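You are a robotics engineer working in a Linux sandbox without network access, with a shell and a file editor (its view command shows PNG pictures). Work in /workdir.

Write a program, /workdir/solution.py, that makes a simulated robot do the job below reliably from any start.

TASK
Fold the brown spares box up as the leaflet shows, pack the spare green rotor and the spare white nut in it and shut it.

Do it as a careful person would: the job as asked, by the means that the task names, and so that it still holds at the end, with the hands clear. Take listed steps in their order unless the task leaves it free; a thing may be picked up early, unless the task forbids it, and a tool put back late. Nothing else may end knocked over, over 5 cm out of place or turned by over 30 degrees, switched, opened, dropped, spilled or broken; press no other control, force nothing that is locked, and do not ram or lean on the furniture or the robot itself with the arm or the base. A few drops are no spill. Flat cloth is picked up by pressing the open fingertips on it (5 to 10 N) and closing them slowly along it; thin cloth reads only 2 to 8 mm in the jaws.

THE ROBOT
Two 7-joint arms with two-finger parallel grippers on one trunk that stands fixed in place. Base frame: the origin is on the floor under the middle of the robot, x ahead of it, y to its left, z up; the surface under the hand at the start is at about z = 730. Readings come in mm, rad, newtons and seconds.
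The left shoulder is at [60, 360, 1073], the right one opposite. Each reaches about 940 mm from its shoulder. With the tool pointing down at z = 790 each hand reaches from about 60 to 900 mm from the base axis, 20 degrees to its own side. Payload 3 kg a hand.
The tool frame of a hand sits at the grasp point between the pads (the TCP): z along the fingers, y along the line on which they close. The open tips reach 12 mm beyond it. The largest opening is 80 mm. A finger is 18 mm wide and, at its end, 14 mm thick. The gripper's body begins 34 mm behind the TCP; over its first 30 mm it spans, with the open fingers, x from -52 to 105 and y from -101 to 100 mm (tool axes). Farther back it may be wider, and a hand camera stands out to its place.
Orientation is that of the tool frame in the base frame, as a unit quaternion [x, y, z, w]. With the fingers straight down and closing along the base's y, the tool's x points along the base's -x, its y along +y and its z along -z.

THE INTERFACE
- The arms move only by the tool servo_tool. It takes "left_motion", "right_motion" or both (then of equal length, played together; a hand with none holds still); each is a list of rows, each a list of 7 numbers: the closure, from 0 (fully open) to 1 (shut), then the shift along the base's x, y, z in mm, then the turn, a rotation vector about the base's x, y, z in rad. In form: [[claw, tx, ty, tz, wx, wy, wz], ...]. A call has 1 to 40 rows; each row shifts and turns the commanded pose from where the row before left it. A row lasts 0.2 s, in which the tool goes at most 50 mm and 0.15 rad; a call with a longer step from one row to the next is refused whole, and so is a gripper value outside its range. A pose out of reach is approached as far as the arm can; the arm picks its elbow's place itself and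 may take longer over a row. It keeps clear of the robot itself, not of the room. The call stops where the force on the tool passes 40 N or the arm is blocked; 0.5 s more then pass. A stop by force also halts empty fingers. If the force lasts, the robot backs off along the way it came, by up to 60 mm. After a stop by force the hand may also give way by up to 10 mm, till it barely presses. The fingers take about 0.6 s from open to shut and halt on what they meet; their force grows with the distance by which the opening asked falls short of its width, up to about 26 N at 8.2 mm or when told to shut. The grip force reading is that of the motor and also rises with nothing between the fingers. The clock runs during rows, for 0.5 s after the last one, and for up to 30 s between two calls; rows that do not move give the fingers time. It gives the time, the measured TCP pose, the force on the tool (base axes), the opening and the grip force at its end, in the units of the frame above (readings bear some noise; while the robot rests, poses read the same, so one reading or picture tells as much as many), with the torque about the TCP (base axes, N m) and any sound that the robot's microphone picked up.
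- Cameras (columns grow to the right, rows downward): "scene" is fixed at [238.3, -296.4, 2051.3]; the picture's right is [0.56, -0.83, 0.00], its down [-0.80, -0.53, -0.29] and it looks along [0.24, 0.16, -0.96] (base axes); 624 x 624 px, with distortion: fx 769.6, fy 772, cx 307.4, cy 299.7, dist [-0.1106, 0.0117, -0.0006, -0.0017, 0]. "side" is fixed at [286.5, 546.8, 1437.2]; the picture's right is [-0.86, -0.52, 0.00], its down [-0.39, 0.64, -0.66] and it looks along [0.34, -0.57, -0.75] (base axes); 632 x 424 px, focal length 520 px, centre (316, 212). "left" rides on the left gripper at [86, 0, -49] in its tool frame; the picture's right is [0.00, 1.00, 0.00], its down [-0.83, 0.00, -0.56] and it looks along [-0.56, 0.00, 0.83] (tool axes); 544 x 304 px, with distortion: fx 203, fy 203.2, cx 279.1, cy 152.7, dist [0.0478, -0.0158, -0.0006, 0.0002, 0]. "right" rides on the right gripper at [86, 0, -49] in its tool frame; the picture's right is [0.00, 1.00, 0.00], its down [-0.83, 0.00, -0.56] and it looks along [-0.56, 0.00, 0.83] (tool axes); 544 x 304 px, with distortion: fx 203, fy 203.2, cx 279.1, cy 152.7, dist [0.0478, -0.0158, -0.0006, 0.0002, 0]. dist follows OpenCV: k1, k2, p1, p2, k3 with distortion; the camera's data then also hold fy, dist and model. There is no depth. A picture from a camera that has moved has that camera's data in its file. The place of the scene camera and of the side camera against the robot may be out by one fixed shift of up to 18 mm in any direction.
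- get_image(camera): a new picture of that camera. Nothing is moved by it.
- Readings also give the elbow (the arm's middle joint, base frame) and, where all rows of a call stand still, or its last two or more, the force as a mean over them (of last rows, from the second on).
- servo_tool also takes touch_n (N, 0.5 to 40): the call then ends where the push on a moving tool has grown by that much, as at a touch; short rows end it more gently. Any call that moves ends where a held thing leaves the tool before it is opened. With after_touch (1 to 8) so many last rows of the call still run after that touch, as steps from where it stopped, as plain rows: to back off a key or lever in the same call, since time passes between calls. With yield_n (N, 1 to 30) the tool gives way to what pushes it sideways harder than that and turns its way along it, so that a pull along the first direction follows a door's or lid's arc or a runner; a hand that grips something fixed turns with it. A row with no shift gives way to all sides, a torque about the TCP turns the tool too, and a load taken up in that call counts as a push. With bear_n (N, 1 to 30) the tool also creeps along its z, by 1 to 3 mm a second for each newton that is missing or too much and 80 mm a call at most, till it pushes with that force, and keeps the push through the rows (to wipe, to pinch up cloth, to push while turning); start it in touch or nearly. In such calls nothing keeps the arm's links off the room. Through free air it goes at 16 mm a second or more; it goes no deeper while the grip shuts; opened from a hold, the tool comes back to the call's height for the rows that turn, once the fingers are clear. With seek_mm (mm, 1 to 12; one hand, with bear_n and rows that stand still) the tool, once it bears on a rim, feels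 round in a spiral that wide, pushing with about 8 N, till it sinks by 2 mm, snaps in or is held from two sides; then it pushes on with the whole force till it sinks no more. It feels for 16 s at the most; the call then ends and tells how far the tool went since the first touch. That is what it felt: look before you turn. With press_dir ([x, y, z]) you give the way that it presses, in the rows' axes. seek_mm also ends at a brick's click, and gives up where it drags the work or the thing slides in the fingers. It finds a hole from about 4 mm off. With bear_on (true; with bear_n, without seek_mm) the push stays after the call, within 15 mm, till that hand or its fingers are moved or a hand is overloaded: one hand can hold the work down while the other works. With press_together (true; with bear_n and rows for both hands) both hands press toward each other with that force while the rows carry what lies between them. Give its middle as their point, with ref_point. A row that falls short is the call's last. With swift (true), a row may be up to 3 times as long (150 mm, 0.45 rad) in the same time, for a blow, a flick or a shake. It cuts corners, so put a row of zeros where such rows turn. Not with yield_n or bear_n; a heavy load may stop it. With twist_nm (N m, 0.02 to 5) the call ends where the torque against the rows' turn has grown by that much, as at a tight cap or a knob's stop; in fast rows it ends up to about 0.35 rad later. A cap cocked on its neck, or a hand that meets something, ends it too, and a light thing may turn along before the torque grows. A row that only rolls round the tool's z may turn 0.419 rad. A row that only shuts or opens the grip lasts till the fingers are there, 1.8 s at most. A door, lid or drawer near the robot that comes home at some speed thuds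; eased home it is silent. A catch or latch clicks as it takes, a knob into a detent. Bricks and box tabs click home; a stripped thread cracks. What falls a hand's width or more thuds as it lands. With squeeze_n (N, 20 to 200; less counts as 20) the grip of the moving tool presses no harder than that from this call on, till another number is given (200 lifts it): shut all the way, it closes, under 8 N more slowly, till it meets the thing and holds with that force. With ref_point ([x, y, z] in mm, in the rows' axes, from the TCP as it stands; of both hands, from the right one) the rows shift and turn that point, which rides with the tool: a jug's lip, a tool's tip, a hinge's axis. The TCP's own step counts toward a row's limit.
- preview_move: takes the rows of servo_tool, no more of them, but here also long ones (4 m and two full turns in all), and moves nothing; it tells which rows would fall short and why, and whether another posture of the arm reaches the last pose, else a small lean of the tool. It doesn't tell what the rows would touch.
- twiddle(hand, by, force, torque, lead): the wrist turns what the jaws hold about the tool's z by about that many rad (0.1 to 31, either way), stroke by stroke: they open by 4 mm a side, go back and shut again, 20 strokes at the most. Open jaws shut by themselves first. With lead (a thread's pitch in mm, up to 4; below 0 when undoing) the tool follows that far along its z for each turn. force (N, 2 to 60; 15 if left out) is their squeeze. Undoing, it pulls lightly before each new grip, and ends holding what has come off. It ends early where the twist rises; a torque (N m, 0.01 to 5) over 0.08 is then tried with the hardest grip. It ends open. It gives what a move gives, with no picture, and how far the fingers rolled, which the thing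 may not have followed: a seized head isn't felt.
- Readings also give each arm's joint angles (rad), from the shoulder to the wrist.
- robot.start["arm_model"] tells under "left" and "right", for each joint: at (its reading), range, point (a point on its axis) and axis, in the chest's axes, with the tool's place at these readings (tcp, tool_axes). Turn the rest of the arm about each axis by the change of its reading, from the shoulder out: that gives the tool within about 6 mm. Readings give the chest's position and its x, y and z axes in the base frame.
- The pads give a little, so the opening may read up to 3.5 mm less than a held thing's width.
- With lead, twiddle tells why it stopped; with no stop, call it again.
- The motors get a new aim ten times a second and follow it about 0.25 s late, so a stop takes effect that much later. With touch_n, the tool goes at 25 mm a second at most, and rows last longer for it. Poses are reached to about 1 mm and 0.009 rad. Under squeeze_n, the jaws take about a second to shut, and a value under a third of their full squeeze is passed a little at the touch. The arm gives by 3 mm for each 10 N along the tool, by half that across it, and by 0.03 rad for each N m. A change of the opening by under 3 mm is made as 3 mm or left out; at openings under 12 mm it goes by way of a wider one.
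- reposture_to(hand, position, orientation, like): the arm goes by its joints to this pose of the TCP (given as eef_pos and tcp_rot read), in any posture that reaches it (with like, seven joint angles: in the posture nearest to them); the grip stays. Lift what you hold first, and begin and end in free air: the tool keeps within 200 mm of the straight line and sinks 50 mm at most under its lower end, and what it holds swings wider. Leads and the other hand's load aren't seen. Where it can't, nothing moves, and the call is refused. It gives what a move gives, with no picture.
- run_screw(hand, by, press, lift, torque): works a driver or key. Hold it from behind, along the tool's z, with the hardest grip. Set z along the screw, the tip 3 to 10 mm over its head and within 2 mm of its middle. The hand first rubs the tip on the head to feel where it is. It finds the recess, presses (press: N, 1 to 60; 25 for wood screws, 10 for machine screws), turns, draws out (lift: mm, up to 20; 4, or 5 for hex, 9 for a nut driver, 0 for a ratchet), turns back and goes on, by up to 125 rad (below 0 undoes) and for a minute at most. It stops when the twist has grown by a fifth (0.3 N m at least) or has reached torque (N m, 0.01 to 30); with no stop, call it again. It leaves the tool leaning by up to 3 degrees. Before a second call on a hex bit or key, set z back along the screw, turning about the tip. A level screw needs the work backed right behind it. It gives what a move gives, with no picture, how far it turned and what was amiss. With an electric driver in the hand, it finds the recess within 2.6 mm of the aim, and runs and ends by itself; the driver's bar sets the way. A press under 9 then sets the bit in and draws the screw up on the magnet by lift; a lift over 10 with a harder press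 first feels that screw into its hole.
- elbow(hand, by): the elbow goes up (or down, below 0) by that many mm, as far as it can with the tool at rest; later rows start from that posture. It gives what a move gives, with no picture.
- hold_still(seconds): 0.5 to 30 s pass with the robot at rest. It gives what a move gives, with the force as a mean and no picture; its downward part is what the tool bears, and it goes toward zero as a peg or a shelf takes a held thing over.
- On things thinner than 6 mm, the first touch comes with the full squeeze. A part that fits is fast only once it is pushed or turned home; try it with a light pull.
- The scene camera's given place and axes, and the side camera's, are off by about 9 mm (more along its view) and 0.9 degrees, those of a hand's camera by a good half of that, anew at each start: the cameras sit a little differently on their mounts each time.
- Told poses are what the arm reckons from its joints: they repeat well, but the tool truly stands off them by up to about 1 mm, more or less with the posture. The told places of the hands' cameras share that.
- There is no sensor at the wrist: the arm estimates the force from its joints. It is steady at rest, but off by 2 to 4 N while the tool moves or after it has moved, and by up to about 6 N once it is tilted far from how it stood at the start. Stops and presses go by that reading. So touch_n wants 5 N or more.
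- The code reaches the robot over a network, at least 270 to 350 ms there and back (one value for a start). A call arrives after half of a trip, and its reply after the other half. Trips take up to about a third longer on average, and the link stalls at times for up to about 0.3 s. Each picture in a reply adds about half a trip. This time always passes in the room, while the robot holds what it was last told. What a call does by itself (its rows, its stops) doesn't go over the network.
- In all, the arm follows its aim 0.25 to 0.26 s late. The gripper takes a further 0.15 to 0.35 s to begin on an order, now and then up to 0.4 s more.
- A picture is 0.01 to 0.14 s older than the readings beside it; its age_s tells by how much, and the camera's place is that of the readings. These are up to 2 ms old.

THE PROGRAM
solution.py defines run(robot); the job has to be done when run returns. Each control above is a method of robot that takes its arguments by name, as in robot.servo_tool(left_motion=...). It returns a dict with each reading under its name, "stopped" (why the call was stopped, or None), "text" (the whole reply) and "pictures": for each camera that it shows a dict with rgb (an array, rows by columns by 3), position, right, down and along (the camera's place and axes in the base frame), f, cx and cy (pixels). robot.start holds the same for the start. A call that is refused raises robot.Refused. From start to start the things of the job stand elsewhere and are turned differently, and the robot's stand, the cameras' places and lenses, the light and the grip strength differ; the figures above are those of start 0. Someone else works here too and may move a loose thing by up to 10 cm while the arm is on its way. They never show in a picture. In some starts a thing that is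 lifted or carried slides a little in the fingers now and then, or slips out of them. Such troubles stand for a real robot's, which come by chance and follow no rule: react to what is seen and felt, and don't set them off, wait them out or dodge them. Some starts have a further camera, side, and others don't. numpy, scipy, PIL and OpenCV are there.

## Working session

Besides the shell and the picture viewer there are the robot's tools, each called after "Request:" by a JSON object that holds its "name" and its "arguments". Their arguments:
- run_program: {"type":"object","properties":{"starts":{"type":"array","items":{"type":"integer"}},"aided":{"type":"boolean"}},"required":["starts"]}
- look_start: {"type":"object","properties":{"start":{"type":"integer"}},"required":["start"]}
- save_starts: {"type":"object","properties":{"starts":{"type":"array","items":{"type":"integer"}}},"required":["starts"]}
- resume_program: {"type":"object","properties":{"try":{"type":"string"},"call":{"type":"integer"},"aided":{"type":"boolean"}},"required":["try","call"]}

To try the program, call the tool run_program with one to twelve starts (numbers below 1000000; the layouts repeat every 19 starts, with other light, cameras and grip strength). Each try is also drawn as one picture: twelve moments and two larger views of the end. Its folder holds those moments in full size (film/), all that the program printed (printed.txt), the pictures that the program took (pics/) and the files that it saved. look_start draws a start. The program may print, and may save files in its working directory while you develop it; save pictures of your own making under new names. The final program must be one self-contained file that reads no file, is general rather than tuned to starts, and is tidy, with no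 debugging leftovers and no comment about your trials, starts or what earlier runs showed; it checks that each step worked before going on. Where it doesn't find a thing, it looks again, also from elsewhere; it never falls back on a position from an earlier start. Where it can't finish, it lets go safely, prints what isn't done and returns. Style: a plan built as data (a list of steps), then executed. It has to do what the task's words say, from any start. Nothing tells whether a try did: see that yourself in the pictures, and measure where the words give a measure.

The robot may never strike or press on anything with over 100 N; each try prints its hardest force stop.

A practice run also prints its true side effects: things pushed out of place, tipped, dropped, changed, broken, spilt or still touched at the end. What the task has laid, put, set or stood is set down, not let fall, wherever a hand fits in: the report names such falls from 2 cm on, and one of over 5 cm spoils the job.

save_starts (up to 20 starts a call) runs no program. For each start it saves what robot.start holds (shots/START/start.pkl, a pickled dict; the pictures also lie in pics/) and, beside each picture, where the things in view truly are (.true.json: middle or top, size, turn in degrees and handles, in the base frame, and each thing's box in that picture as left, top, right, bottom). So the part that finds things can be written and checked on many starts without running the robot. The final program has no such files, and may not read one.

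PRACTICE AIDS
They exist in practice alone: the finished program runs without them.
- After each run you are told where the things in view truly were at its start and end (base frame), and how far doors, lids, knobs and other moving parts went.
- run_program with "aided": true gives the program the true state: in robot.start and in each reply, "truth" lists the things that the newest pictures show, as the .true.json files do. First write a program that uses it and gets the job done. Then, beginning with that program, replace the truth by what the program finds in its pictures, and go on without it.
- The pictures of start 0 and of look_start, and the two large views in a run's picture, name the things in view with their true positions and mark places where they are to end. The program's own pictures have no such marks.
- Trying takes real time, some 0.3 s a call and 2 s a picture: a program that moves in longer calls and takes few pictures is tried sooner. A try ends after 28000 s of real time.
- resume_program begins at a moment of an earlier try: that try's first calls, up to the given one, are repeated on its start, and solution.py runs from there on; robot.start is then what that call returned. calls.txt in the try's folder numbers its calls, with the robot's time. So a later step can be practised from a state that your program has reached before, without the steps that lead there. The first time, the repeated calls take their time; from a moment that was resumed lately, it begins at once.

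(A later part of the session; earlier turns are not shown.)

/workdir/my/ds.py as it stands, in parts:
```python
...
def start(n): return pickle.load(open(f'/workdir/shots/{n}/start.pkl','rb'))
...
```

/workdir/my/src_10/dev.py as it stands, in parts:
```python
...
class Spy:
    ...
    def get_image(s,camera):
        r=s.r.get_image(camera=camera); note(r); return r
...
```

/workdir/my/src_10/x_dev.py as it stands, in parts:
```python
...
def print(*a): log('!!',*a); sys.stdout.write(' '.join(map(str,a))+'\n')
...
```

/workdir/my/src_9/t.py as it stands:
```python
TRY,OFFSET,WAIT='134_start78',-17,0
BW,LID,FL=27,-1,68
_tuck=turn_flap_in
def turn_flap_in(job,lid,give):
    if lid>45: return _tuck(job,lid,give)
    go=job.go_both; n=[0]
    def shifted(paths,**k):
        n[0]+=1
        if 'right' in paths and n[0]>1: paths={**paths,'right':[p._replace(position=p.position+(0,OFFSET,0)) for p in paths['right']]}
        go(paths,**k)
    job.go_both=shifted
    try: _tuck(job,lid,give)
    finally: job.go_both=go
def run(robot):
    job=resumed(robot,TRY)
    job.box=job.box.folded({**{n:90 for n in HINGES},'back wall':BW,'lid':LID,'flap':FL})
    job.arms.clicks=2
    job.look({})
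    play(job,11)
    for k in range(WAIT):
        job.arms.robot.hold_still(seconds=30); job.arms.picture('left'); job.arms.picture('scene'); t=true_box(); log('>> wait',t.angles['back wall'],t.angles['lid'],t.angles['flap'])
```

View /workdir/runs/147_start99/film.png

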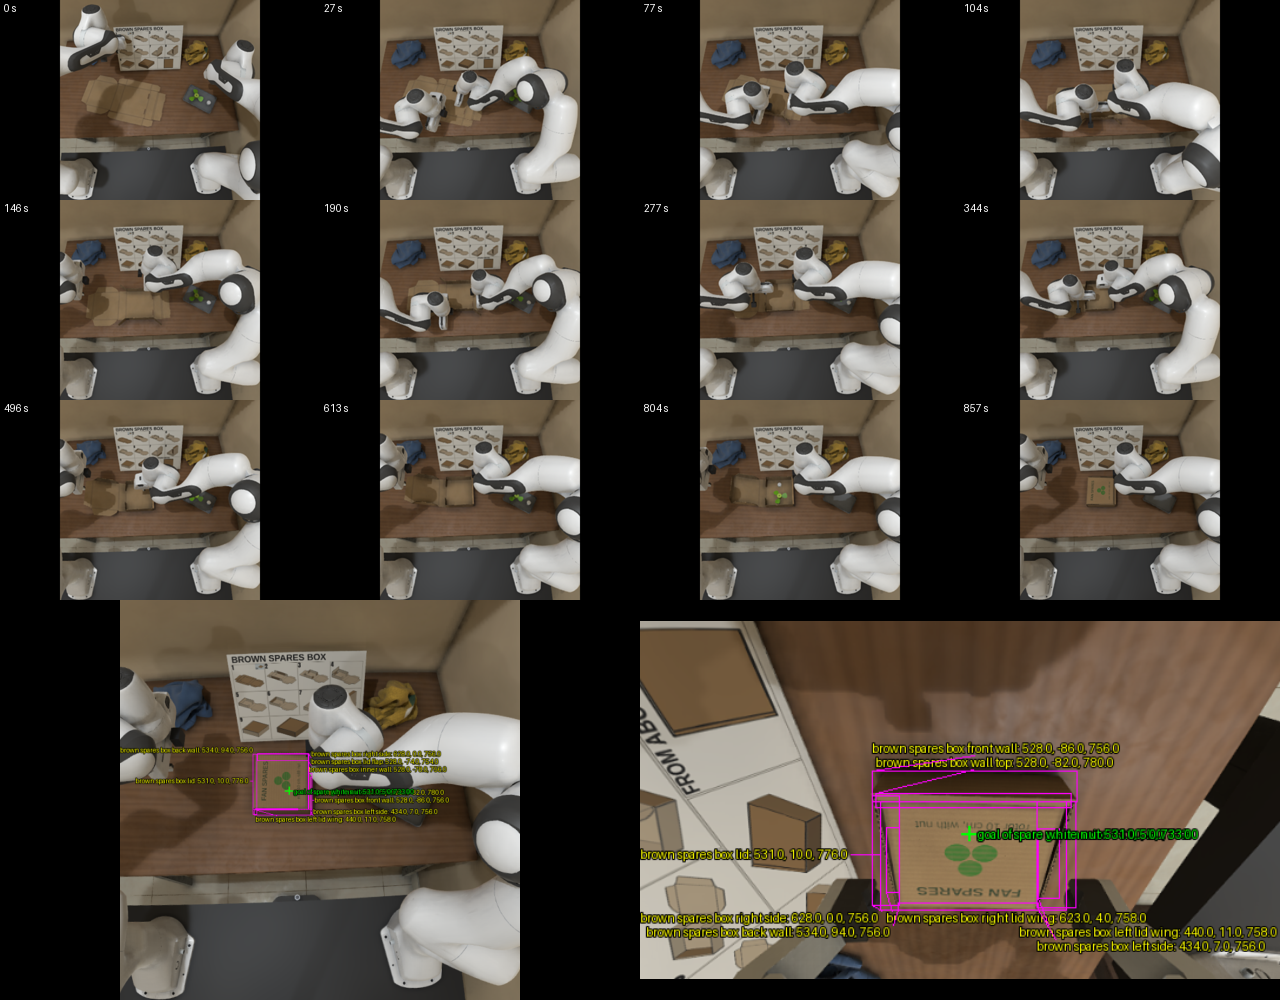

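```bash
cd /workdir && awk '{d=$2-p; p=$2; printf "%s:%s:%.1f ", $1, substr($4,1,3), d} END{print ""}' runs/147_start99/calls.txt | fold -w 200 | sed -n 12,22p; echo; ls runs/147_start99/pics | grep png | tr '\n' ' '; echo; cat src/t.py; cat my/P; sed -n 1,80p src/dev.py; cat src/x_dev.py | head -60
```

```text
:ser:1.5 194:ser:3.8 195:ser:1.8 196:ser:3.1 197:ser:1.9 198:rep:2.6 199:rep:2.6 200:ser:1.9 201:get:0.5 202:get:0.5 203:rep:7.8 204:ser:3.9 205:ser:3.1 206:ser:2.1 207:ser:2.7 208:ser:2.2 209:rep:2.8
 210:rep:2.4 211:ser:3.0 212:get:0.4 213:get:0.8 214:rep:3.4 215:ser:2.3 216:ser:2.7 217:ser:2.2 218:ser:1.2 219:rep:2.1 220:ser:4.9 221:ser:1.6 222:ser:1.9 223:ser:1.1 224:ser:1.4 225:ser:2.7 226:rep
:2.7 227:rep:2.0 228:ser:2.3 229:get:0.4 230:get:0.6 231:rep:7.7 232:ser:2.1 233:ser:2.7 234:ser:2.0 235:ser:1.3 236:ser:1.1 237:rep:1.9 238:ser:5.1 239:ser:1.5 240:ser:1.9 241:ser:1.1 242:ser:1.1 243
:ser:1.2 244:ser:1.8 245:ser:1.1 246:ser:2.5 247:ser:1.3 248:ser:1.6 249:ser:3.7 250:ser:1.9 251:ser:3.1 252:ser:1.9 253:rep:3.3 254:rep:2.1 255:ser:2.1 256:get:0.4 257:get:0.5 258:rep:7.9 259:ser:2.1
 260:ser:2.7 261:ser:2.1 262:ser:1.2 263:rep:3.2 264:ser:4.7 265:ser:1.5 266:ser:1.9 267:ser:1.2 268:ser:1.6 269:ser:1.1 270:ser:2.5 271:ser:1.4 272:ser:3.8 273:ser:2.9 274:ser:1.7 275:ser:2.6 276:ser
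:2.7 277:rep:2.7 278:rep:2.7 279:ser:1.9 280:get:0.3 281:get:0.5 282:rep:9.2 283:get:0.5 284:rep:4.0 285:get:0.4 286:rep:1.8 287:ser:4.9 288:ser:2.8 289:ser:3.4 290:ser:3.0 291:ser:1.7 292:ser:6.1 293
:ser:1.7 294:rep:1.3 295:rep:3.8 296:ser:2.2 297:get:0.3 298:get:0.6 299:rep:4.3 300:get:0.5 301:rep:4.1 302:get:0.5 303:rep:1.7 304:ser:4.9 305:ser:2.8 306:ser:2.5 307:ser:2.7 308:ser:6.1 309:ser:2.3
 310:ser:2.2 311:ser:2.2 312:rep:5.0 313:rep:2.1 314:ser:1.9 315:get:0.4 316:get:0.6 317:rep:4.4 318:get:0.3 319:rep:2.5 320:get:0.4 321:rep:1.7 322:ser:5.2 323:ser:2.6 324:ser:2.6 325:ser:2.9 326:ser
:7.1 327:ser:2.6 328:ser:2.3 329:ser:1.6 330:rep:3.5 331:rep:1.7 332:ser:1.9 333:get:0.3 334:get:0.7 335:rep:3.1 336:ser:2.4 337:ser:1.8 338:ser:2.7 339:ser:6.7 340:ser:2.6 341:ser:3.3 342:ser:2.6 343
:ser:1.6 344:ser:2.9 345:ser:1.5 346:ser:2.3 347:ser:2.1 348:ser:2.2 349:rep:2.7 350:rep:2.8 351:ser:2.9 352:get:0.4 353:get:0.6 

000_left.png 000_right.png 000_scene.png 000_side.png 004_left.png 005_right.png 009_left.png 010_right.png 040_left.png 041_right.png 055_left.png 056_right.png 084_left.png 085_right.png 097_left.png 099_right.png 119_left.png 120_right.png 140_left.png 141_right.png 195_left.png 196_right.png 214_left.png 215_right.png 240_left.png 241_right.png 252_left.png 253_right.png 271_left.png 272_right.png 299_left.png 300_right.png 325_left.png 326_right.png 328_right.png 331_right.png 343_left.png 344_right.png 347_right.png 349_right.png 363_left.png 364_right.png 366_right.png 368_right.png 382_left.png 383_right.png 402_left.png 403_right.png 
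TRY,OFFSET,WAIT='134_start78',8,0
BW,LID,FL=27,-1,68
_tuck=turn_flap_in
def turn_flap_in(job,lid,give):
    if lid>45: return _tuck(job,lid,give)
    go=job.go_both; n=[0]
    def shifted(paths,**k):
        n[0]+=1
        if 'right' in paths and n[0]>1: paths={**paths,'right':[p._replace(position=p.position+(0,OFFSET,0)) for p in paths['right']]}
        go(paths,**k)
    job.go_both=shifted
    try: _tuck(job,lid,give)
    finally: job.go_both=go
def run(robot):
    job=resumed(robot,TRY)
    job.box=job.box.folded({**{n:90 for n in HINGES},'back wall':BW,'lid':LID,'flap':FL})
    job.arms.clicks=2
    job.look({})
    play(job,11)
    for k in range(WAIT):
        job.arms.robot.hold_still(seconds=30); job.arms.picture('left'); job.arms.picture('scene'); t=true_box(); log('>> wait',t.angles['back wall'],t.angles['lid'],t.angles['flap'])
#!/bin/bash
# my/P try offset wait: set the test's values and build
cd /workdir && sed -i "1s/.*/TRY,OFFSET,WAIT='$1',$2,${3:-0}/" src/t.py && ./B t
# ---- development harness (never part of the final program)
import sys, pickle, traceback
sys.path.insert(0,'/workdir')
import kin, card
SH={'near side':'LS','far side':'RS','near front ear':'LF','far front ear':'RF','near back ear':'LB','far back ear':'RB','front wall':'FW','wall top':'WT','inner wall':'IW','back wall':'BW','lid':'LID','near wing':'LW','far wing':'RW','flap':'FL'}
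TN={n:'brown spares box '+n.replace('near','left').replace('far','right').replace(' wing',' lid wing').replace('flap','lid flap') for n in SH}
def I(v): return ','.join(str(int(round(x))) for x in v)
def log(*a):
    with open('log.txt','a') as f: f.write(' '.join(map(str,a))+'\n')
class Dev:
    truth={}; F={}; told={}; job=None; n=0; pics=[]
    arms={h:kin.Arm(pickle.load(open('/workdir/shots/0/start.pkl','rb')),h) for h in HANDS}
def note(r):
    for t in r.get('truth') or []: Dev.truth[t['name']]=t
def true_box():
    b=Dev.truth.get('brown spares box')
    if not b: return None
    yaw=[b['yaw']]
    for n,o in (('near side',90),('far side',-90),('front wall',180),('back wall',0)):
        if TN[n] in Dev.truth:
            a=Dev.truth[TN[n]]['axis']; y=(np.degrees(np.arctan2(a[1],a[0]))-o+180)%360-180
            if abs(y-b['yaw'])<0.9: yaw.append(y)
    return Box(*b['centre'][:2],float(np.mean(yaw)),{n:Dev.truth[TN[n]]['now'] for n in SH if TN[n] in Dev.truth})
class Spy:
    def __init__(s,robot):
        s.r=robot; s.start={**{k:v for k,v in pickle.load(open('/workdir/shots/0/start.pkl','rb')).items() if k in('arm_model','chest position')},**robot.start}; s.Refused=getattr(robot,'Refused',Exception); note(robot.start)
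    def get_image(s,camera):
        r=s.r.get_image(camera=camera); note(r); return r
    def elbow(s,**k):
        r=s.r.elbow(**k); note(r); log('  elbow',k,I(r[k['hand']+'_elbow'])); return r
    def hold_still(s,**k):
        r=s.r.hold_still(**k); note(r); return r
    def reposture_to(s,**k):
        r=s.r.reposture_to(**k); note(r); log('  reposture'); return r
    def servo_tool(s,**k):
        r=s.r.servo_tool(**k); note(r); job=Dev.job
        box=job.box or Box(0,0,0); o=''
        where=[f for f in traceback.extract_stack()[:-1] if f.name not in('go','go_both','play','servo','recover','<listcomp>')][-1]
        for h in HANDS:
            if h+'_motion' not in k:
                F=turn('z',-box.yaw).apply(r[h+'_force'])
                if np.linalg.norm(F-Dev.F.get(h,0))>4: o+=f' ({h[0]} F {I(F)})'; Dev.F[h]=F
                continue
            Dev.F[h]=turn('z',-box.yaw).apply(r[h+'_force'])
            aim=job.arms.aim[h].position+np.sum(np.array(k[h+'_motion'])[:,1:4],0); p=np.array(r[h+'_eef_pos']); Z=turn('z',-box.yaw); w=r[h+'_gripper_width']
            o+=f" {h[0].upper()} {I(box.from_base(p))} e {I(Z.apply(p-aim))} F {I(Z.apply(r[h+'_force']))}"+(f" w{w:.1f}" if 0.3<w<79 else '')
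        extra=[l.replace(' (the readings are from after the stop); the commanded pose is now the measured one','').replace('out of reach, approached as far as the arm can','OOR')[:110] for l in r['text'].split('\n') if not l.startswith(('t:','left_','right_','chest ','left joints allow','stops so far','hardest press','right joints allow'))]
        t=true_box(); a=''
        if t:
            for n,v in t.angles.items():
                if abs(v-Dev.told.get(n,0))>=1.5: Dev.told[n]=v; a+=f' {SH[n]}={v:.0f}'
            d=box.from_base(t.origin)[:2]; b=Dev.truth['brown spares box']; st=f" box={I(d)} y{t.yaw-box.yaw:.0f}"+(f" t{b['tilt']}" if b['tilt'] else '')
            if job.box and (np.abs(d).max()>1.6 or abs(t.yaw-box.yaw)>0.9 or b['tilt']): a+=st
            for h in HANDS:
                c=card.clearance({SH[n]:v for n,v in t.angles.items()},t.from_base(r[h+'_eef_pos']),(turn('z',-t.yaw)*Rotation.from_quat(r[h+'_tcp_rot'])).as_matrix(),r[h+'_gripper_width'],0)
                a+=''.join(f" {h[0].upper()}:{n}{v:.0f}" for n,v in c.items() if not n.startswith(('tip','fing')))
        g,n=kin.arm_gap(Dev.arms,{h:r[h+'_joint angles'] for h in HANDS})
        if g<28: a+=f' GAP {n}{g:.0f}'
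        for h in HANDS:
            if r[h+'_elbow'][1]<-425: a+=f" ELBOW{r[h+'_elbow'][1]:.0f}"
        log(f"[{r['t']:.0f}] {where.name}",o,*extra,'|'+a)
        with open('data.pkl','ab') as f: pickle.dump(({k:v for k,v in r.items() if k not in('pictures','text')},{h+'':job.arms.aim[h].position for h in HANDS},where.name),f)
        return r
def keep(pics,tag,box=None,**more):
    Dev.n+=1; t=true_box()
    pickle.dump(dict(**more,pics=pics,tag=tag,truth=dict(Dev.truth),true=t and (t.x,t.y,t.yaw,t.angles),guess=box and (box.x,box.y,box.yaw,box.angles)),open(f'look{Dev.n:02d}.pkl','wb'))

# ---- dev hooks
_run=run; _init=Job.__init__; _cal=Eyes.calibrate; _fit=fit_box; _carry=carry_out; _spot=spot; _slide=slide
def _i(s,robot): _init(s,robot); Dev.job=s
Job.__init__=_i
def errs(b,names=()):
    t=true_box()
    if b is None: return 'NONE'
    o=f'at {b.x:.0f},{b.y:.0f} y{b.yaw:.1f}'
    if t: o+=f' err {b.x-t.x:.1f},{b.y-t.y:.1f},{b.yaw-t.yaw:.1f}'
    return o+''.join(f' {SH[n]}={b.angles[n]:.0f}'+(f'({t.angles[n]:.0f})' if t else '') for n in names)
def _c(s,rounds,searched):
    b=_cal(s,rounds,searched); keep([p[h] for p in rounds for h in HANDS],'survey'); log('>> survey',errs(b))
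    pickle.dump((s.mounts,s.colours,s.depths),open('eyes.pkl','wb')); return b
Eyes.calibrate=_c
def fit_box(views,box,expected):
    b=_fit(views,box,expected); keep([v.picture for v in views],Dev.tag,box,expected=expected,fit=(b.x,b.y,b.yaw,b.angles))
    log('>>',errs(b,expected),f'q{fit_quality(views,b):.2f} clicks {Dev.job.arms.clicks}'); return b
def spot(view,likeness,middle,reach):
    p=_spot(view,likeness,middle,reach); n='rotor' if likeness is rotor_likeness else 'nut'
    t=Dev.truth.get({'rotor':'spare green rotor','nut':'spare white nut'}[n]); keep([view.picture],'spot '+n,Dev.job.box,middle=middle,reach=reach,found=p)
    log('>> spot',n,None if p is None else I(p[:2]),I(t['centre']) if t else ''); return p
def slide(job,home):
    log(f'== slide to {home.x},{home.y}',[round(float(job.eyes.crowding(r,home))) for r in (SIDE_ROOM,FRONT_ROOM,BACK_ROOM,FAR_WING_ROOM,NEAR_WING_ROOM)]); _slide(job,home)
def carry_out(job,steps):
    Dev.tag=steps[0].name; log('==',Dev.tag); _carry(job,steps)
def print(*a): log('!!',*a); sys.stdout.write(' '.join(map(str,a))+'\n')
def resumed(robot,tr):
    import glob
    job=Job(Spy(robot)); Dev.tag='resume'
    job.eyes.mounts,job.eyes.colours,job.eyes.depths=pickle.load(open(glob.glob(f'/workdir/runs/{tr}*/eyes.pkl')[0],'rb'))
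    pickle.dump((job.eyes.mounts,job.eyes.colours,job.eyes.depths),open('eyes.pkl','wb'))
    for c in ('scene','left','right'): job.arms.picture(c)
    job.box=true_box(); return job
def play(job,first,last=None):
    steps=PLAN[first:]
    try:
        for k in range(len(PLAN[first:last])): carry_out(job,steps[k:])
    except Trouble as t: print('END',t)
def run(robot): _run(Spy(robot))
```

```bash
cd /workdir && cat > solution.py <<'E'
from PIL import Image
def run(robot):
    for l in robot.start['text'].split('\n'):
        if not l.startswith(('chest','left joints','right joints')): print(l[:200])
    ims=[Image.fromarray(robot.get_image(camera=c)['pictures'][c]['rgb']) for c in ('scene','side','left','right')]
    o=Image.new('RGB',(1256,930))
    for m,p in zip(ims,((0,0),(624,0),(0,624),(624,624))): o.paste(m,p)
    o.save('peek.png')
E
```

```text
(no output)
```

Request:
{"name": "resume_program", "arguments": {"try": "147_start99", "call": 222}}

```text
start 99: the program ran to its end; ended at 545 s after 4 calls; force stops 1, the hardest at 40 N; side effects: spares box lid is still touched; picture: runs/148_start99/film.png
truly, at the start (base frame, mm): brown spares box middle [476.0, 54.0, 731.0], turned -15.0 degrees; spare green rotor middle [496.0, -352.0, 746.0], turned -2.0 degrees; brown spares box inside top [476.0, 56.0, 733.0], turned -15.0 degrees; spare white nut middle [441.0, -430.0, 743.0], turned -32.0 degrees; grey tray middle [474.0, -377.0, 735.0], turned -32.0 degrees; brown spares box right back ear middle [621.0, 132.0, 731.0], turned to 0.0 degrees (shut 90.0, open 0.0); brown spares box right lid wing middle [641.0, 243.0, 731.0], turned to 0.0 degrees (shut 90.0, open 0.0); brown spares box right side middle [592.0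, 23.0, 731.0], turned to 0.0 degrees (shut 90.0, open 0.0); spares box leaflet middle [798.0, -57.0, 863.0], turned -90.0 degrees; brown spares box back wall middle [505.0, 164.0, 731.0], turned to -0.0 degrees (shut 90.0, open 0.0); brown spares box lid middle [533.0, 268.0, 731.0], turned to 0.0 degrees (shut 90.0, open 0.0); brown spares box lid flap middle [560.0, 368.0, 731.0], turned to 0.0 degrees (shut 90.0, open 0.0); brown spares box right front ear middle [563.0, -88.0, 731.0], turned to -0.0 degrees (shut 90.0, open 0.0); blue shorts middle [852.0, 383.0, 763.0], its own corners (two of the hem, then the upper outer ends) [[904.0, 374.0, 731.0], [899.0, 491.0, 731.0], [791.0, 506.0, 733.0], [764.0, 356.0, 733.0]], the middle of its top edge [835.0, 461.0, 731.0], 18% lying open; brown spares box left lid wing middle [427.0, 300.0, 731.0], turned to 0.0 degrees (shut 90.0, open 0.0); brown spares box left back ear middle [389.0, 194.0, 731.0], turned to 0.0 degrees (shut 90.0, open 0.0)
truly, at the end (base frame, mm): brown spares box middle [534.0, 29.0, 769.0], turned 0.0 degrees; spare green rotor middle [496.0, -352.0, 746.0], turned -2.0 degrees; brown spares box lid middle [533.0, 242.0, 731.0], turned to 0.0 degrees (shut 90.0, open 0.0); brown spares box back wall middle [533.0, 134.0, 731.0], turned to 24.7 degrees (shut 90.0, open 0.0); brown spares box left lid wing middle [423.0, 245.0, 732.0], turned to 0.0 degrees (shut 90.0, open 0.0); brown spares box right lid wing middle [625.0, 245.0, 750.0], turned to 91.0 degrees (shut 90.0, open 0.0); brown spares box right back ear middle [603.0, 119.0, 754.0], turned to 86.0 degrees (shut 90.0, open 0.0); brown spares box left back ear middle [464.0, 118.0, 754.0], turned to 86.3 degrees (shut 90.0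, open 0.0); brown spares box lid flap middle [533.0, 345.0, 732.0], turned to 0.0 degrees (shut 90.0, open 0.0); brown spares box right side middle [630.0, 39.0, 791.0], turned to 89.4 degrees (shut 90.0, open 0.0); brown spares box left side middle [437.0, 39.0, 791.0], turned to 89.4 degrees (shut 90.0, open 0.0); brown spares box wall top middle [534.0, -29.0, 848.0], turned to 89.9 degrees (shut 90.0, open 0.0); brown spares box front wall middle [534.0, -42.0, 828.0], turned to 89.4 degrees (shut 90.0, open 0.0); spares box leaflet middle [798.0, -57.0, 863.0], turned -90.0 degrees; blue shorts middle [852.0, 383.0, 763.0], its own corners (two of the hem, then the upper outer ends) [[904.0, 374.0, 731.0], [899.0, 491.0, 731.0], [791.0, 506.0, 733.0], [764.0, 356.0, 733.0]], the middle of its top edge [835.0, 461.0, 731.0], 18% lying open
truly, parts that move: brown spares box right back ear turns from 90 (shut) to 0 (open) degrees: 0 at the start, -78.5 to 167.8 on the way, 86 at the end; brown spares box right lid wing turns from 90 (shut) to 0 (open) degrees: 0 at the start, 0 to 172 on the way, 91 at the end; brown spares box right side turns from 90 (shut) to 0 (open) degrees: 0 at the start, 0 to 161 on the way, 89.4 at the end; brown spares box back wall turns from 90 (shut) to 0 (open) degrees: -0 at the start, -0.2 to 83.9 on the way, 24.7 at the end; brown spares box lid turns from 90 (shut) to 0 (open) degrees: 0 at the start, -1.2 to 8.5 on the way, 0 at the end; brown spares box lid flap turns from 90 (shut) to 0 (open) degrees: 0 at the start, 0 to 0 on the way, 0 at the end; brown spares box right front ear turns from 90 (shut) to 0 (open) degrees: -0 at the start, -78.6 to 168.7 on the way, 89.6 at the end; brown spares box left lid wing turns from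 90 (shut) to 0 (open) degrees: 0 at the start, 0 to 0.4 on the way, 0 at the end
t: 542.0
left_eef_pos: [380.3, 291.4, 745.4]
left_tcp_rot: [0.702, 0.705, -0.073, 0.074]
left_force: [0.2, -1.1, 0.5]
left_ft_torque: [-0.08, 0.11, 0.0]
left_gripper_width: 0.0
left_finger_force: 19.3
left_joint angles: [-0.88, 0.586, 0.613, 2.7, -1.475, 0.127, -0.426]
left_elbow: [244.0, 507.8, 1298.9]
right_eef_pos: [546.6, 194.8, 747.0]
right_tcp_rot: [0.7, -0.697, -0.111, -0.113]
right_force: [2.5, -1.5, 21.4]
right_ft_torque: [-0.36, 0.43, 0.13]
right_gripper_width: 69.6
right_finger_force: 0.1
right_joint angles: [0.323, 1.115, 0.592, 1.492, -0.567, 0.492, -0.527]
right_elbow: [343.0, -216.9, 1150.9]
stops so far: 1, the hardest at 40 N
```

View /workdir/runs/148_start99/peek.png

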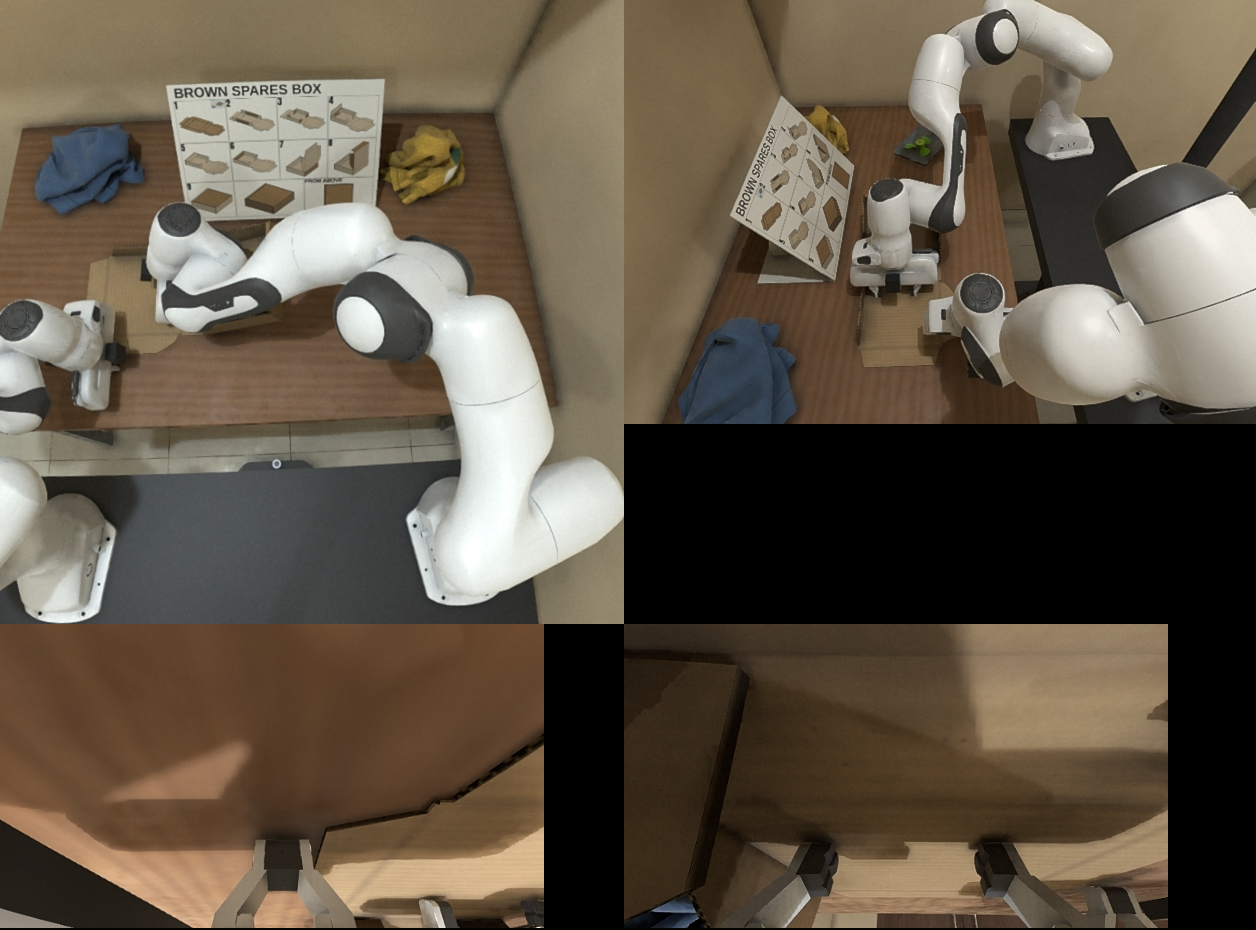

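Request:
{"name": "resume_program", "arguments": {"try": "147_start99", "call": 221}}

```text
start 99: the program ran to its end; ended at 542 s after 4 calls; force stops 1, the hardest at 40 N; side effects: spares box lid is still touched; spares box left dust is still touched; picture: runs/149_start99/film.png
truly, at the start (base frame, mm): brown spares box middle [476.0, 54.0, 731.0], turned -15.0 degrees; spare green rotor middle [496.0, -352.0, 746.0], turned -2.0 degrees; brown spares box inside top [476.0, 56.0, 733.0], turned -15.0 degrees; spare white nut middle [441.0, -430.0, 743.0], turned -32.0 degrees; grey tray middle [474.0, -377.0, 735.0], turned -32.0 degrees; brown spares box right back ear middle [621.0, 132.0, 731.0], turned to 0.0 degrees (shut 90.0, open 0.0); brown spares box right lid wing middle [641.0, 243.0, 731.0], turned to 0.0 degrees (shut 90.0, open 0.0); brown spares box right side middle [592.0, 23.0, 731.0], turned to 0.0 degrees (shut 90.0, open 0.0); spares box leaflet middle [798.0, -57.0, 863.0], turned -90.0 degrees; brown spares box back wall middle [505.0, 164.0, 731.0], turned to -0.0 degrees (shut 90.0, open 0.0); brown spares box lid middle [533.0, 268.0, 731.0], turned to 0.0 degrees (shut 90.0, open 0.0); brown spares box lid flap middle [560.0, 368.0, 731.0], turned to 0.0 degrees (shut 90.0, open 0.0); brown spares box right front ear middle [563.0, -88.0, 731.0], turned to -0.0 degrees (shut 90.0, open 0.0); blue shorts middle [852.0, 383.0, 763.0], its own corners (two of the hem, then the upper outer ends) [[904.0, 374.0, 731.0], [899.0, 491.0, 731.0], [791.0, 506.0, 733.0], [764.0, 356.0, 733.0]], the middle of its top edge [835.0, 461.0, 731.0], 18% lying open; brown spares box left lid wing middle [427.0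, 300.0, 731.0], turned to 0.0 degrees (shut 90.0, open 0.0); brown spares box left back ear middle [389.0, 194.0, 731.0], turned to 0.0 degrees (shut 90.0, open 0.0)
truly, at the end (base frame, mm): brown spares box middle [534.0, 29.0, 769.0], turned 0.0 degrees; spare green rotor middle [496.0, -352.0, 746.0], turned -2.0 degrees; brown spares box left lid wing middle [423.0, 245.0, 731.0], turned to -0.0 degrees (shut 90.0, open 0.0); brown spares box lid middle [533.0, 242.0, 731.0], turned to 0.0 degrees (shut 90.0, open 0.0); brown spares box back wall middle [533.0, 134.0, 731.0], turned to 24.7 degrees (shut 90.0, open 0.0); brown spares box right lid wing middle [625.0, 245.0, 750.0], turned to 91.0 degrees (shut 90.0, open 0.0); brown spares box right back ear middle [603.0, 119.0, 754.0], turned to 86.0 degrees (shut 90.0, open 0.0); brown spares box left back ear middle [464.0, 118.0, 754.0], turned to 86.3 degrees (shut 90.0, open 0.0); brown spares box lid flap middle [533.0, 345.0, 732.0], turned to 0.0 degrees (shut 90.0, open 0.0); brown spares box right side middle [630.0, 39.0, 791.0], turned to 89.4 degrees (shut 90.0, open 0.0); brown spares box left side middle [437.0, 39.0, 791.0], turned to 89.4 degrees (shut 90.0, open 0.0); brown spares box wall top middle [534.0, -29.0, 848.0], turned to 89.9 degrees (shut 90.0, open 0.0); brown spares box front wall middle [534.0, -42.0, 828.0], turned to 89.4 degrees (shut 90.0, open 0.0); spares box leaflet middle [798.0, -57.0, 863.0], turned -90.0 degrees; blue shorts middle [852.0, 383.0, 763.0], its own corners (two of the hem, then the upper outer ends) [[904.0, 374.0, 731.0], [899.0, 491.0, 731.0], [791.0, 506.0, 733.0], [764.0, 356.0, 733.0]], the middle of its top edge [835.0, 461.0, 731.0], 18%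 lying open
truly, parts that move: brown spares box right back ear turns from 90 (shut) to 0 (open) degrees: 0 at the start, -78.5 to 167.8 on the way, 86 at the end; brown spares box right lid wing turns from 90 (shut) to 0 (open) degrees: 0 at the start, 0 to 172 on the way, 91 at the end; brown spares box right side turns from 90 (shut) to 0 (open) degrees: 0 at the start, 0 to 161 on the way, 89.4 at the end; brown spares box back wall turns from 90 (shut) to 0 (open) degrees: -0 at the start, -0.2 to 83.9 on the way, 24.7 at the end; brown spares box lid turns from 90 (shut) to 0 (open) degrees: 0 at the start, -1.2 to 8.5 on the way, 0 at the end; brown spares box lid flap turns from 90 (shut) to 0 (open) degrees: 0 at the start, 0 to 0 on the way, 0 at the end; brown spares box right front ear turns from 90 (shut) to 0 (open) degrees: -0 at the start, -78.6 to 168.7 on the way, 89.6 at the end; brown spares box left lid wing turns from 90 (shut) to 0 (open) degrees: 0 at the start, 0 to 0.4 on the way, -0 at the end
t: 540.1
left_eef_pos: [408.5, 291.4, 746.7]
left_tcp_rot: [0.701, 0.705, -0.071, 0.075]
left_force: [-0.8, 0.4, 16.6]
left_ft_torque: [0.08, 0.16, 0.08]
left_gripper_width: 0.0
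left_finger_force: 19.3
left_joint angles: [-0.916, 0.623, 0.677, 2.653, -1.34, 0.182, -0.548]
left_elbow: [245.0, 515.8, 1291.9]
right_eef_pos: [546.6, 194.8, 747.0]
right_tcp_rot: [0.7, -0.697, -0.111, -0.113]
right_force: [3.3, -0.5, 20.4]
right_ft_torque: [-0.35, 0.47, 0.13]
right_gripper_width: 69.6
right_finger_force: 0.1
right_joint angles: [0.323, 1.115, 0.592, 1.491, -0.567, 0.492, -0.527]
right_elbow: [343.0, -216.9, 1149.9]
stops so far: 1, the hardest at 40 N
```

Request:
{"name": "resume_program", "arguments": {"try": "147_start99", "call": 224}}

```text
start 99: the program ran to its end; ended at 547 s after 4 calls; force stops 1, the hardest at 40 N; side effects: spares box lid is still touched; picture: runs/150_start99/film.png
truly, at the start (base frame, mm): brown spares box middle [476.0, 54.0, 731.0], turned -15.0 degrees; spare green rotor middle [496.0, -352.0, 746.0], turned -2.0 degrees; brown spares box inside top [476.0, 56.0, 733.0], turned -15.0 degrees; spare white nut middle [441.0, -430.0, 743.0], turned -32.0 degrees; grey tray middle [474.0, -377.0, 735.0], turned -32.0 degrees; brown spares box right back ear middle [621.0, 132.0, 731.0], turned to 0.0 degrees (shut 90.0, open 0.0); brown spares box right lid wing middle [641.0, 243.0, 731.0], turned to 0.0 degrees (shut 90.0, open 0.0); brown spares box right side middle [592.0, 23.0, 731.0], turned to 0.0 degrees (shut 90.0, open 0.0); spares box leaflet middle [798.0, -57.0, 863.0], turned -90.0 degrees; brown spares box back wall middle [505.0, 164.0, 731.0], turned to -0.0 degrees (shut 90.0, open 0.0); brown spares box lid middle [533.0, 268.0, 731.0], turned to 0.0 degrees (shut 90.0, open 0.0); brown spares box lid flap middle [560.0, 368.0, 731.0], turned to 0.0 degrees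 (shut 90.0, open 0.0); brown spares box right front ear middle [563.0, -88.0, 731.0], turned to -0.0 degrees (shut 90.0, open 0.0); blue shorts middle [852.0, 383.0, 763.0], its own corners (two of the hem, then the upper outer ends) [[904.0, 374.0, 731.0], [899.0, 491.0, 731.0], [791.0, 506.0, 733.0], [764.0, 356.0, 733.0]], the middle of its top edge [835.0, 461.0, 731.0], 18% lying open; brown spares box left lid wing middle [427.0, 300.0, 731.0], turned to 0.0 degrees (shut 90.0, open 0.0); brown spares box left back ear middle [389.0, 194.0, 731.0], turned to 0.0 degrees (shut 90.0, open 0.0)
truly, at the end (base frame, mm): brown spares box middle [533.0, 28.0, 768.0], turned 0.0 degrees; spare green rotor middle [496.0, -352.0, 746.0], turned -2.0 degrees; brown spares box lid middle [533.0, 242.0, 731.0], turned to -0.0 degrees (shut 90.0, open 0.0); brown spares box left lid wing middle [422.0, 245.0, 732.0], turned to 0.0 degrees (shut 90.0, open 0.0); brown spares box back wall middle [533.0, 134.0, 731.0], turned to 24.4 degrees (shut 90.0, open 0.0); brown spares box right lid wing middle [625.0, 245.0, 750.0], turned to 91.0 degrees (shut 90.0, open 0.0); brown spares box right back ear middle [603.0, 118.0, 754.0], turned to 86.0 degrees (shut 90.0, open 0.0); brown spares box left back ear middle [463.0, 118.0, 754.0], turned to 86.3 degrees (shut 90.0, open 0.0); brown spares box lid flap middle [533.0, 345.0, 732.0], turned to 0.1 degrees (shut 90.0, open 0.0); brown spares box right side middle [630.0, 39.0, 790.0], turned to 89.4 degrees (shut 90.0, open 0.0); brown spares box left side middle [437.0, 38.0, 790.0], turned to 89.4 degrees (shut 90.0, open 0.0); brown spares box wall top middle [534.0, -30.0, 847.0], turned to 89.9 degrees (shut 90.0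, open 0.0); brown spares box front wall middle [534.0, -43.0, 827.0], turned to 89.4 degrees (shut 90.0, open 0.0); spares box leaflet middle [798.0, -57.0, 863.0], turned -90.0 degrees; blue shorts middle [852.0, 383.0, 763.0], its own corners (two of the hem, then the upper outer ends) [[904.0, 374.0, 731.0], [899.0, 491.0, 731.0], [791.0, 506.0, 733.0], [764.0, 356.0, 733.0]], the middle of its top edge [835.0, 461.0, 731.0], 18% lying open
truly, parts that move: brown spares box right back ear turns from 90 (shut) to 0 (open) degrees: 0 at the start, 0 to 86 on the way, 86 at the end; brown spares box right lid wing turns from 90 (shut) to 0 (open) degrees: 0 at the start, 0 to 91 on the way, 91 at the end; brown spares box right side turns from 90 (shut) to 0 (open) degrees: 0 at the start, 0 to 89.4 on the way, 89.4 at the end; brown spares box back wall turns from 90 (shut) to 0 (open) degrees: -0 at the start, -0 to 24.7 on the way, 24.4 at the end; brown spares box lid turns from 90 (shut) to 0 (open) degrees: 0 at the start, 0 to 0 on the way, -0 at the end; brown spares box lid flap turns from 90 (shut) to 0 (open) degrees: 0 at the start, 0 to 0.1 on the way, 0.1 at the end; brown spares box right front ear turns from 90 (shut) to 0 (open) degrees: -0 at the start, -0 to -0 on the way, -0 at the end; brown spares box left lid wing turns from 90 (shut) to 0 (open) degrees: 0 at the start, 0 to 0 on the way, 0 at the end
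t: 544.5
left_eef_pos: [380.4, 291.7, 744.2]
left_tcp_rot: [0.701, 0.705, -0.072, 0.073]
left_force: [0.6, 2.8, 0.7]
left_ft_torque: [-0.38, 0.03, -0.05]
left_gripper_width: 0.0
left_finger_force: 0.1
left_joint angles: [-0.874, 0.588, 0.607, 2.698, -1.482, 0.129, -0.419]
left_elbow: [245.0, 507.8, 1297.9]
right_eef_pos: [546.4, 194.7, 747.4]
right_tcp_rot: [0.7, -0.697, -0.111, -0.112]
right_force: [0.0, 1.3, 1.9]
right_ft_torque: [-0.3, 0.18, 0.13]
right_gripper_width: 69.9
right_finger_force: 0.7
right_joint angles: [0.321, 1.112, 0.592, 1.494, -0.565, 0.494, -0.529]
right_elbow: [343.0, -216.9, 1150.9]
stops so far: 2, the hardest at 40 N
stopped in row 1 (left hand): the force on the tool passed its limit at 40 N (the readings are from after the stop); the commanded pose is now the measured one
```

```bash
cd /workdir && cp my/final_147.py solution.py && python3 -c "import solution; print('ok')" && wc -l solution.py
```

```text
ok
1271 solution.py
```

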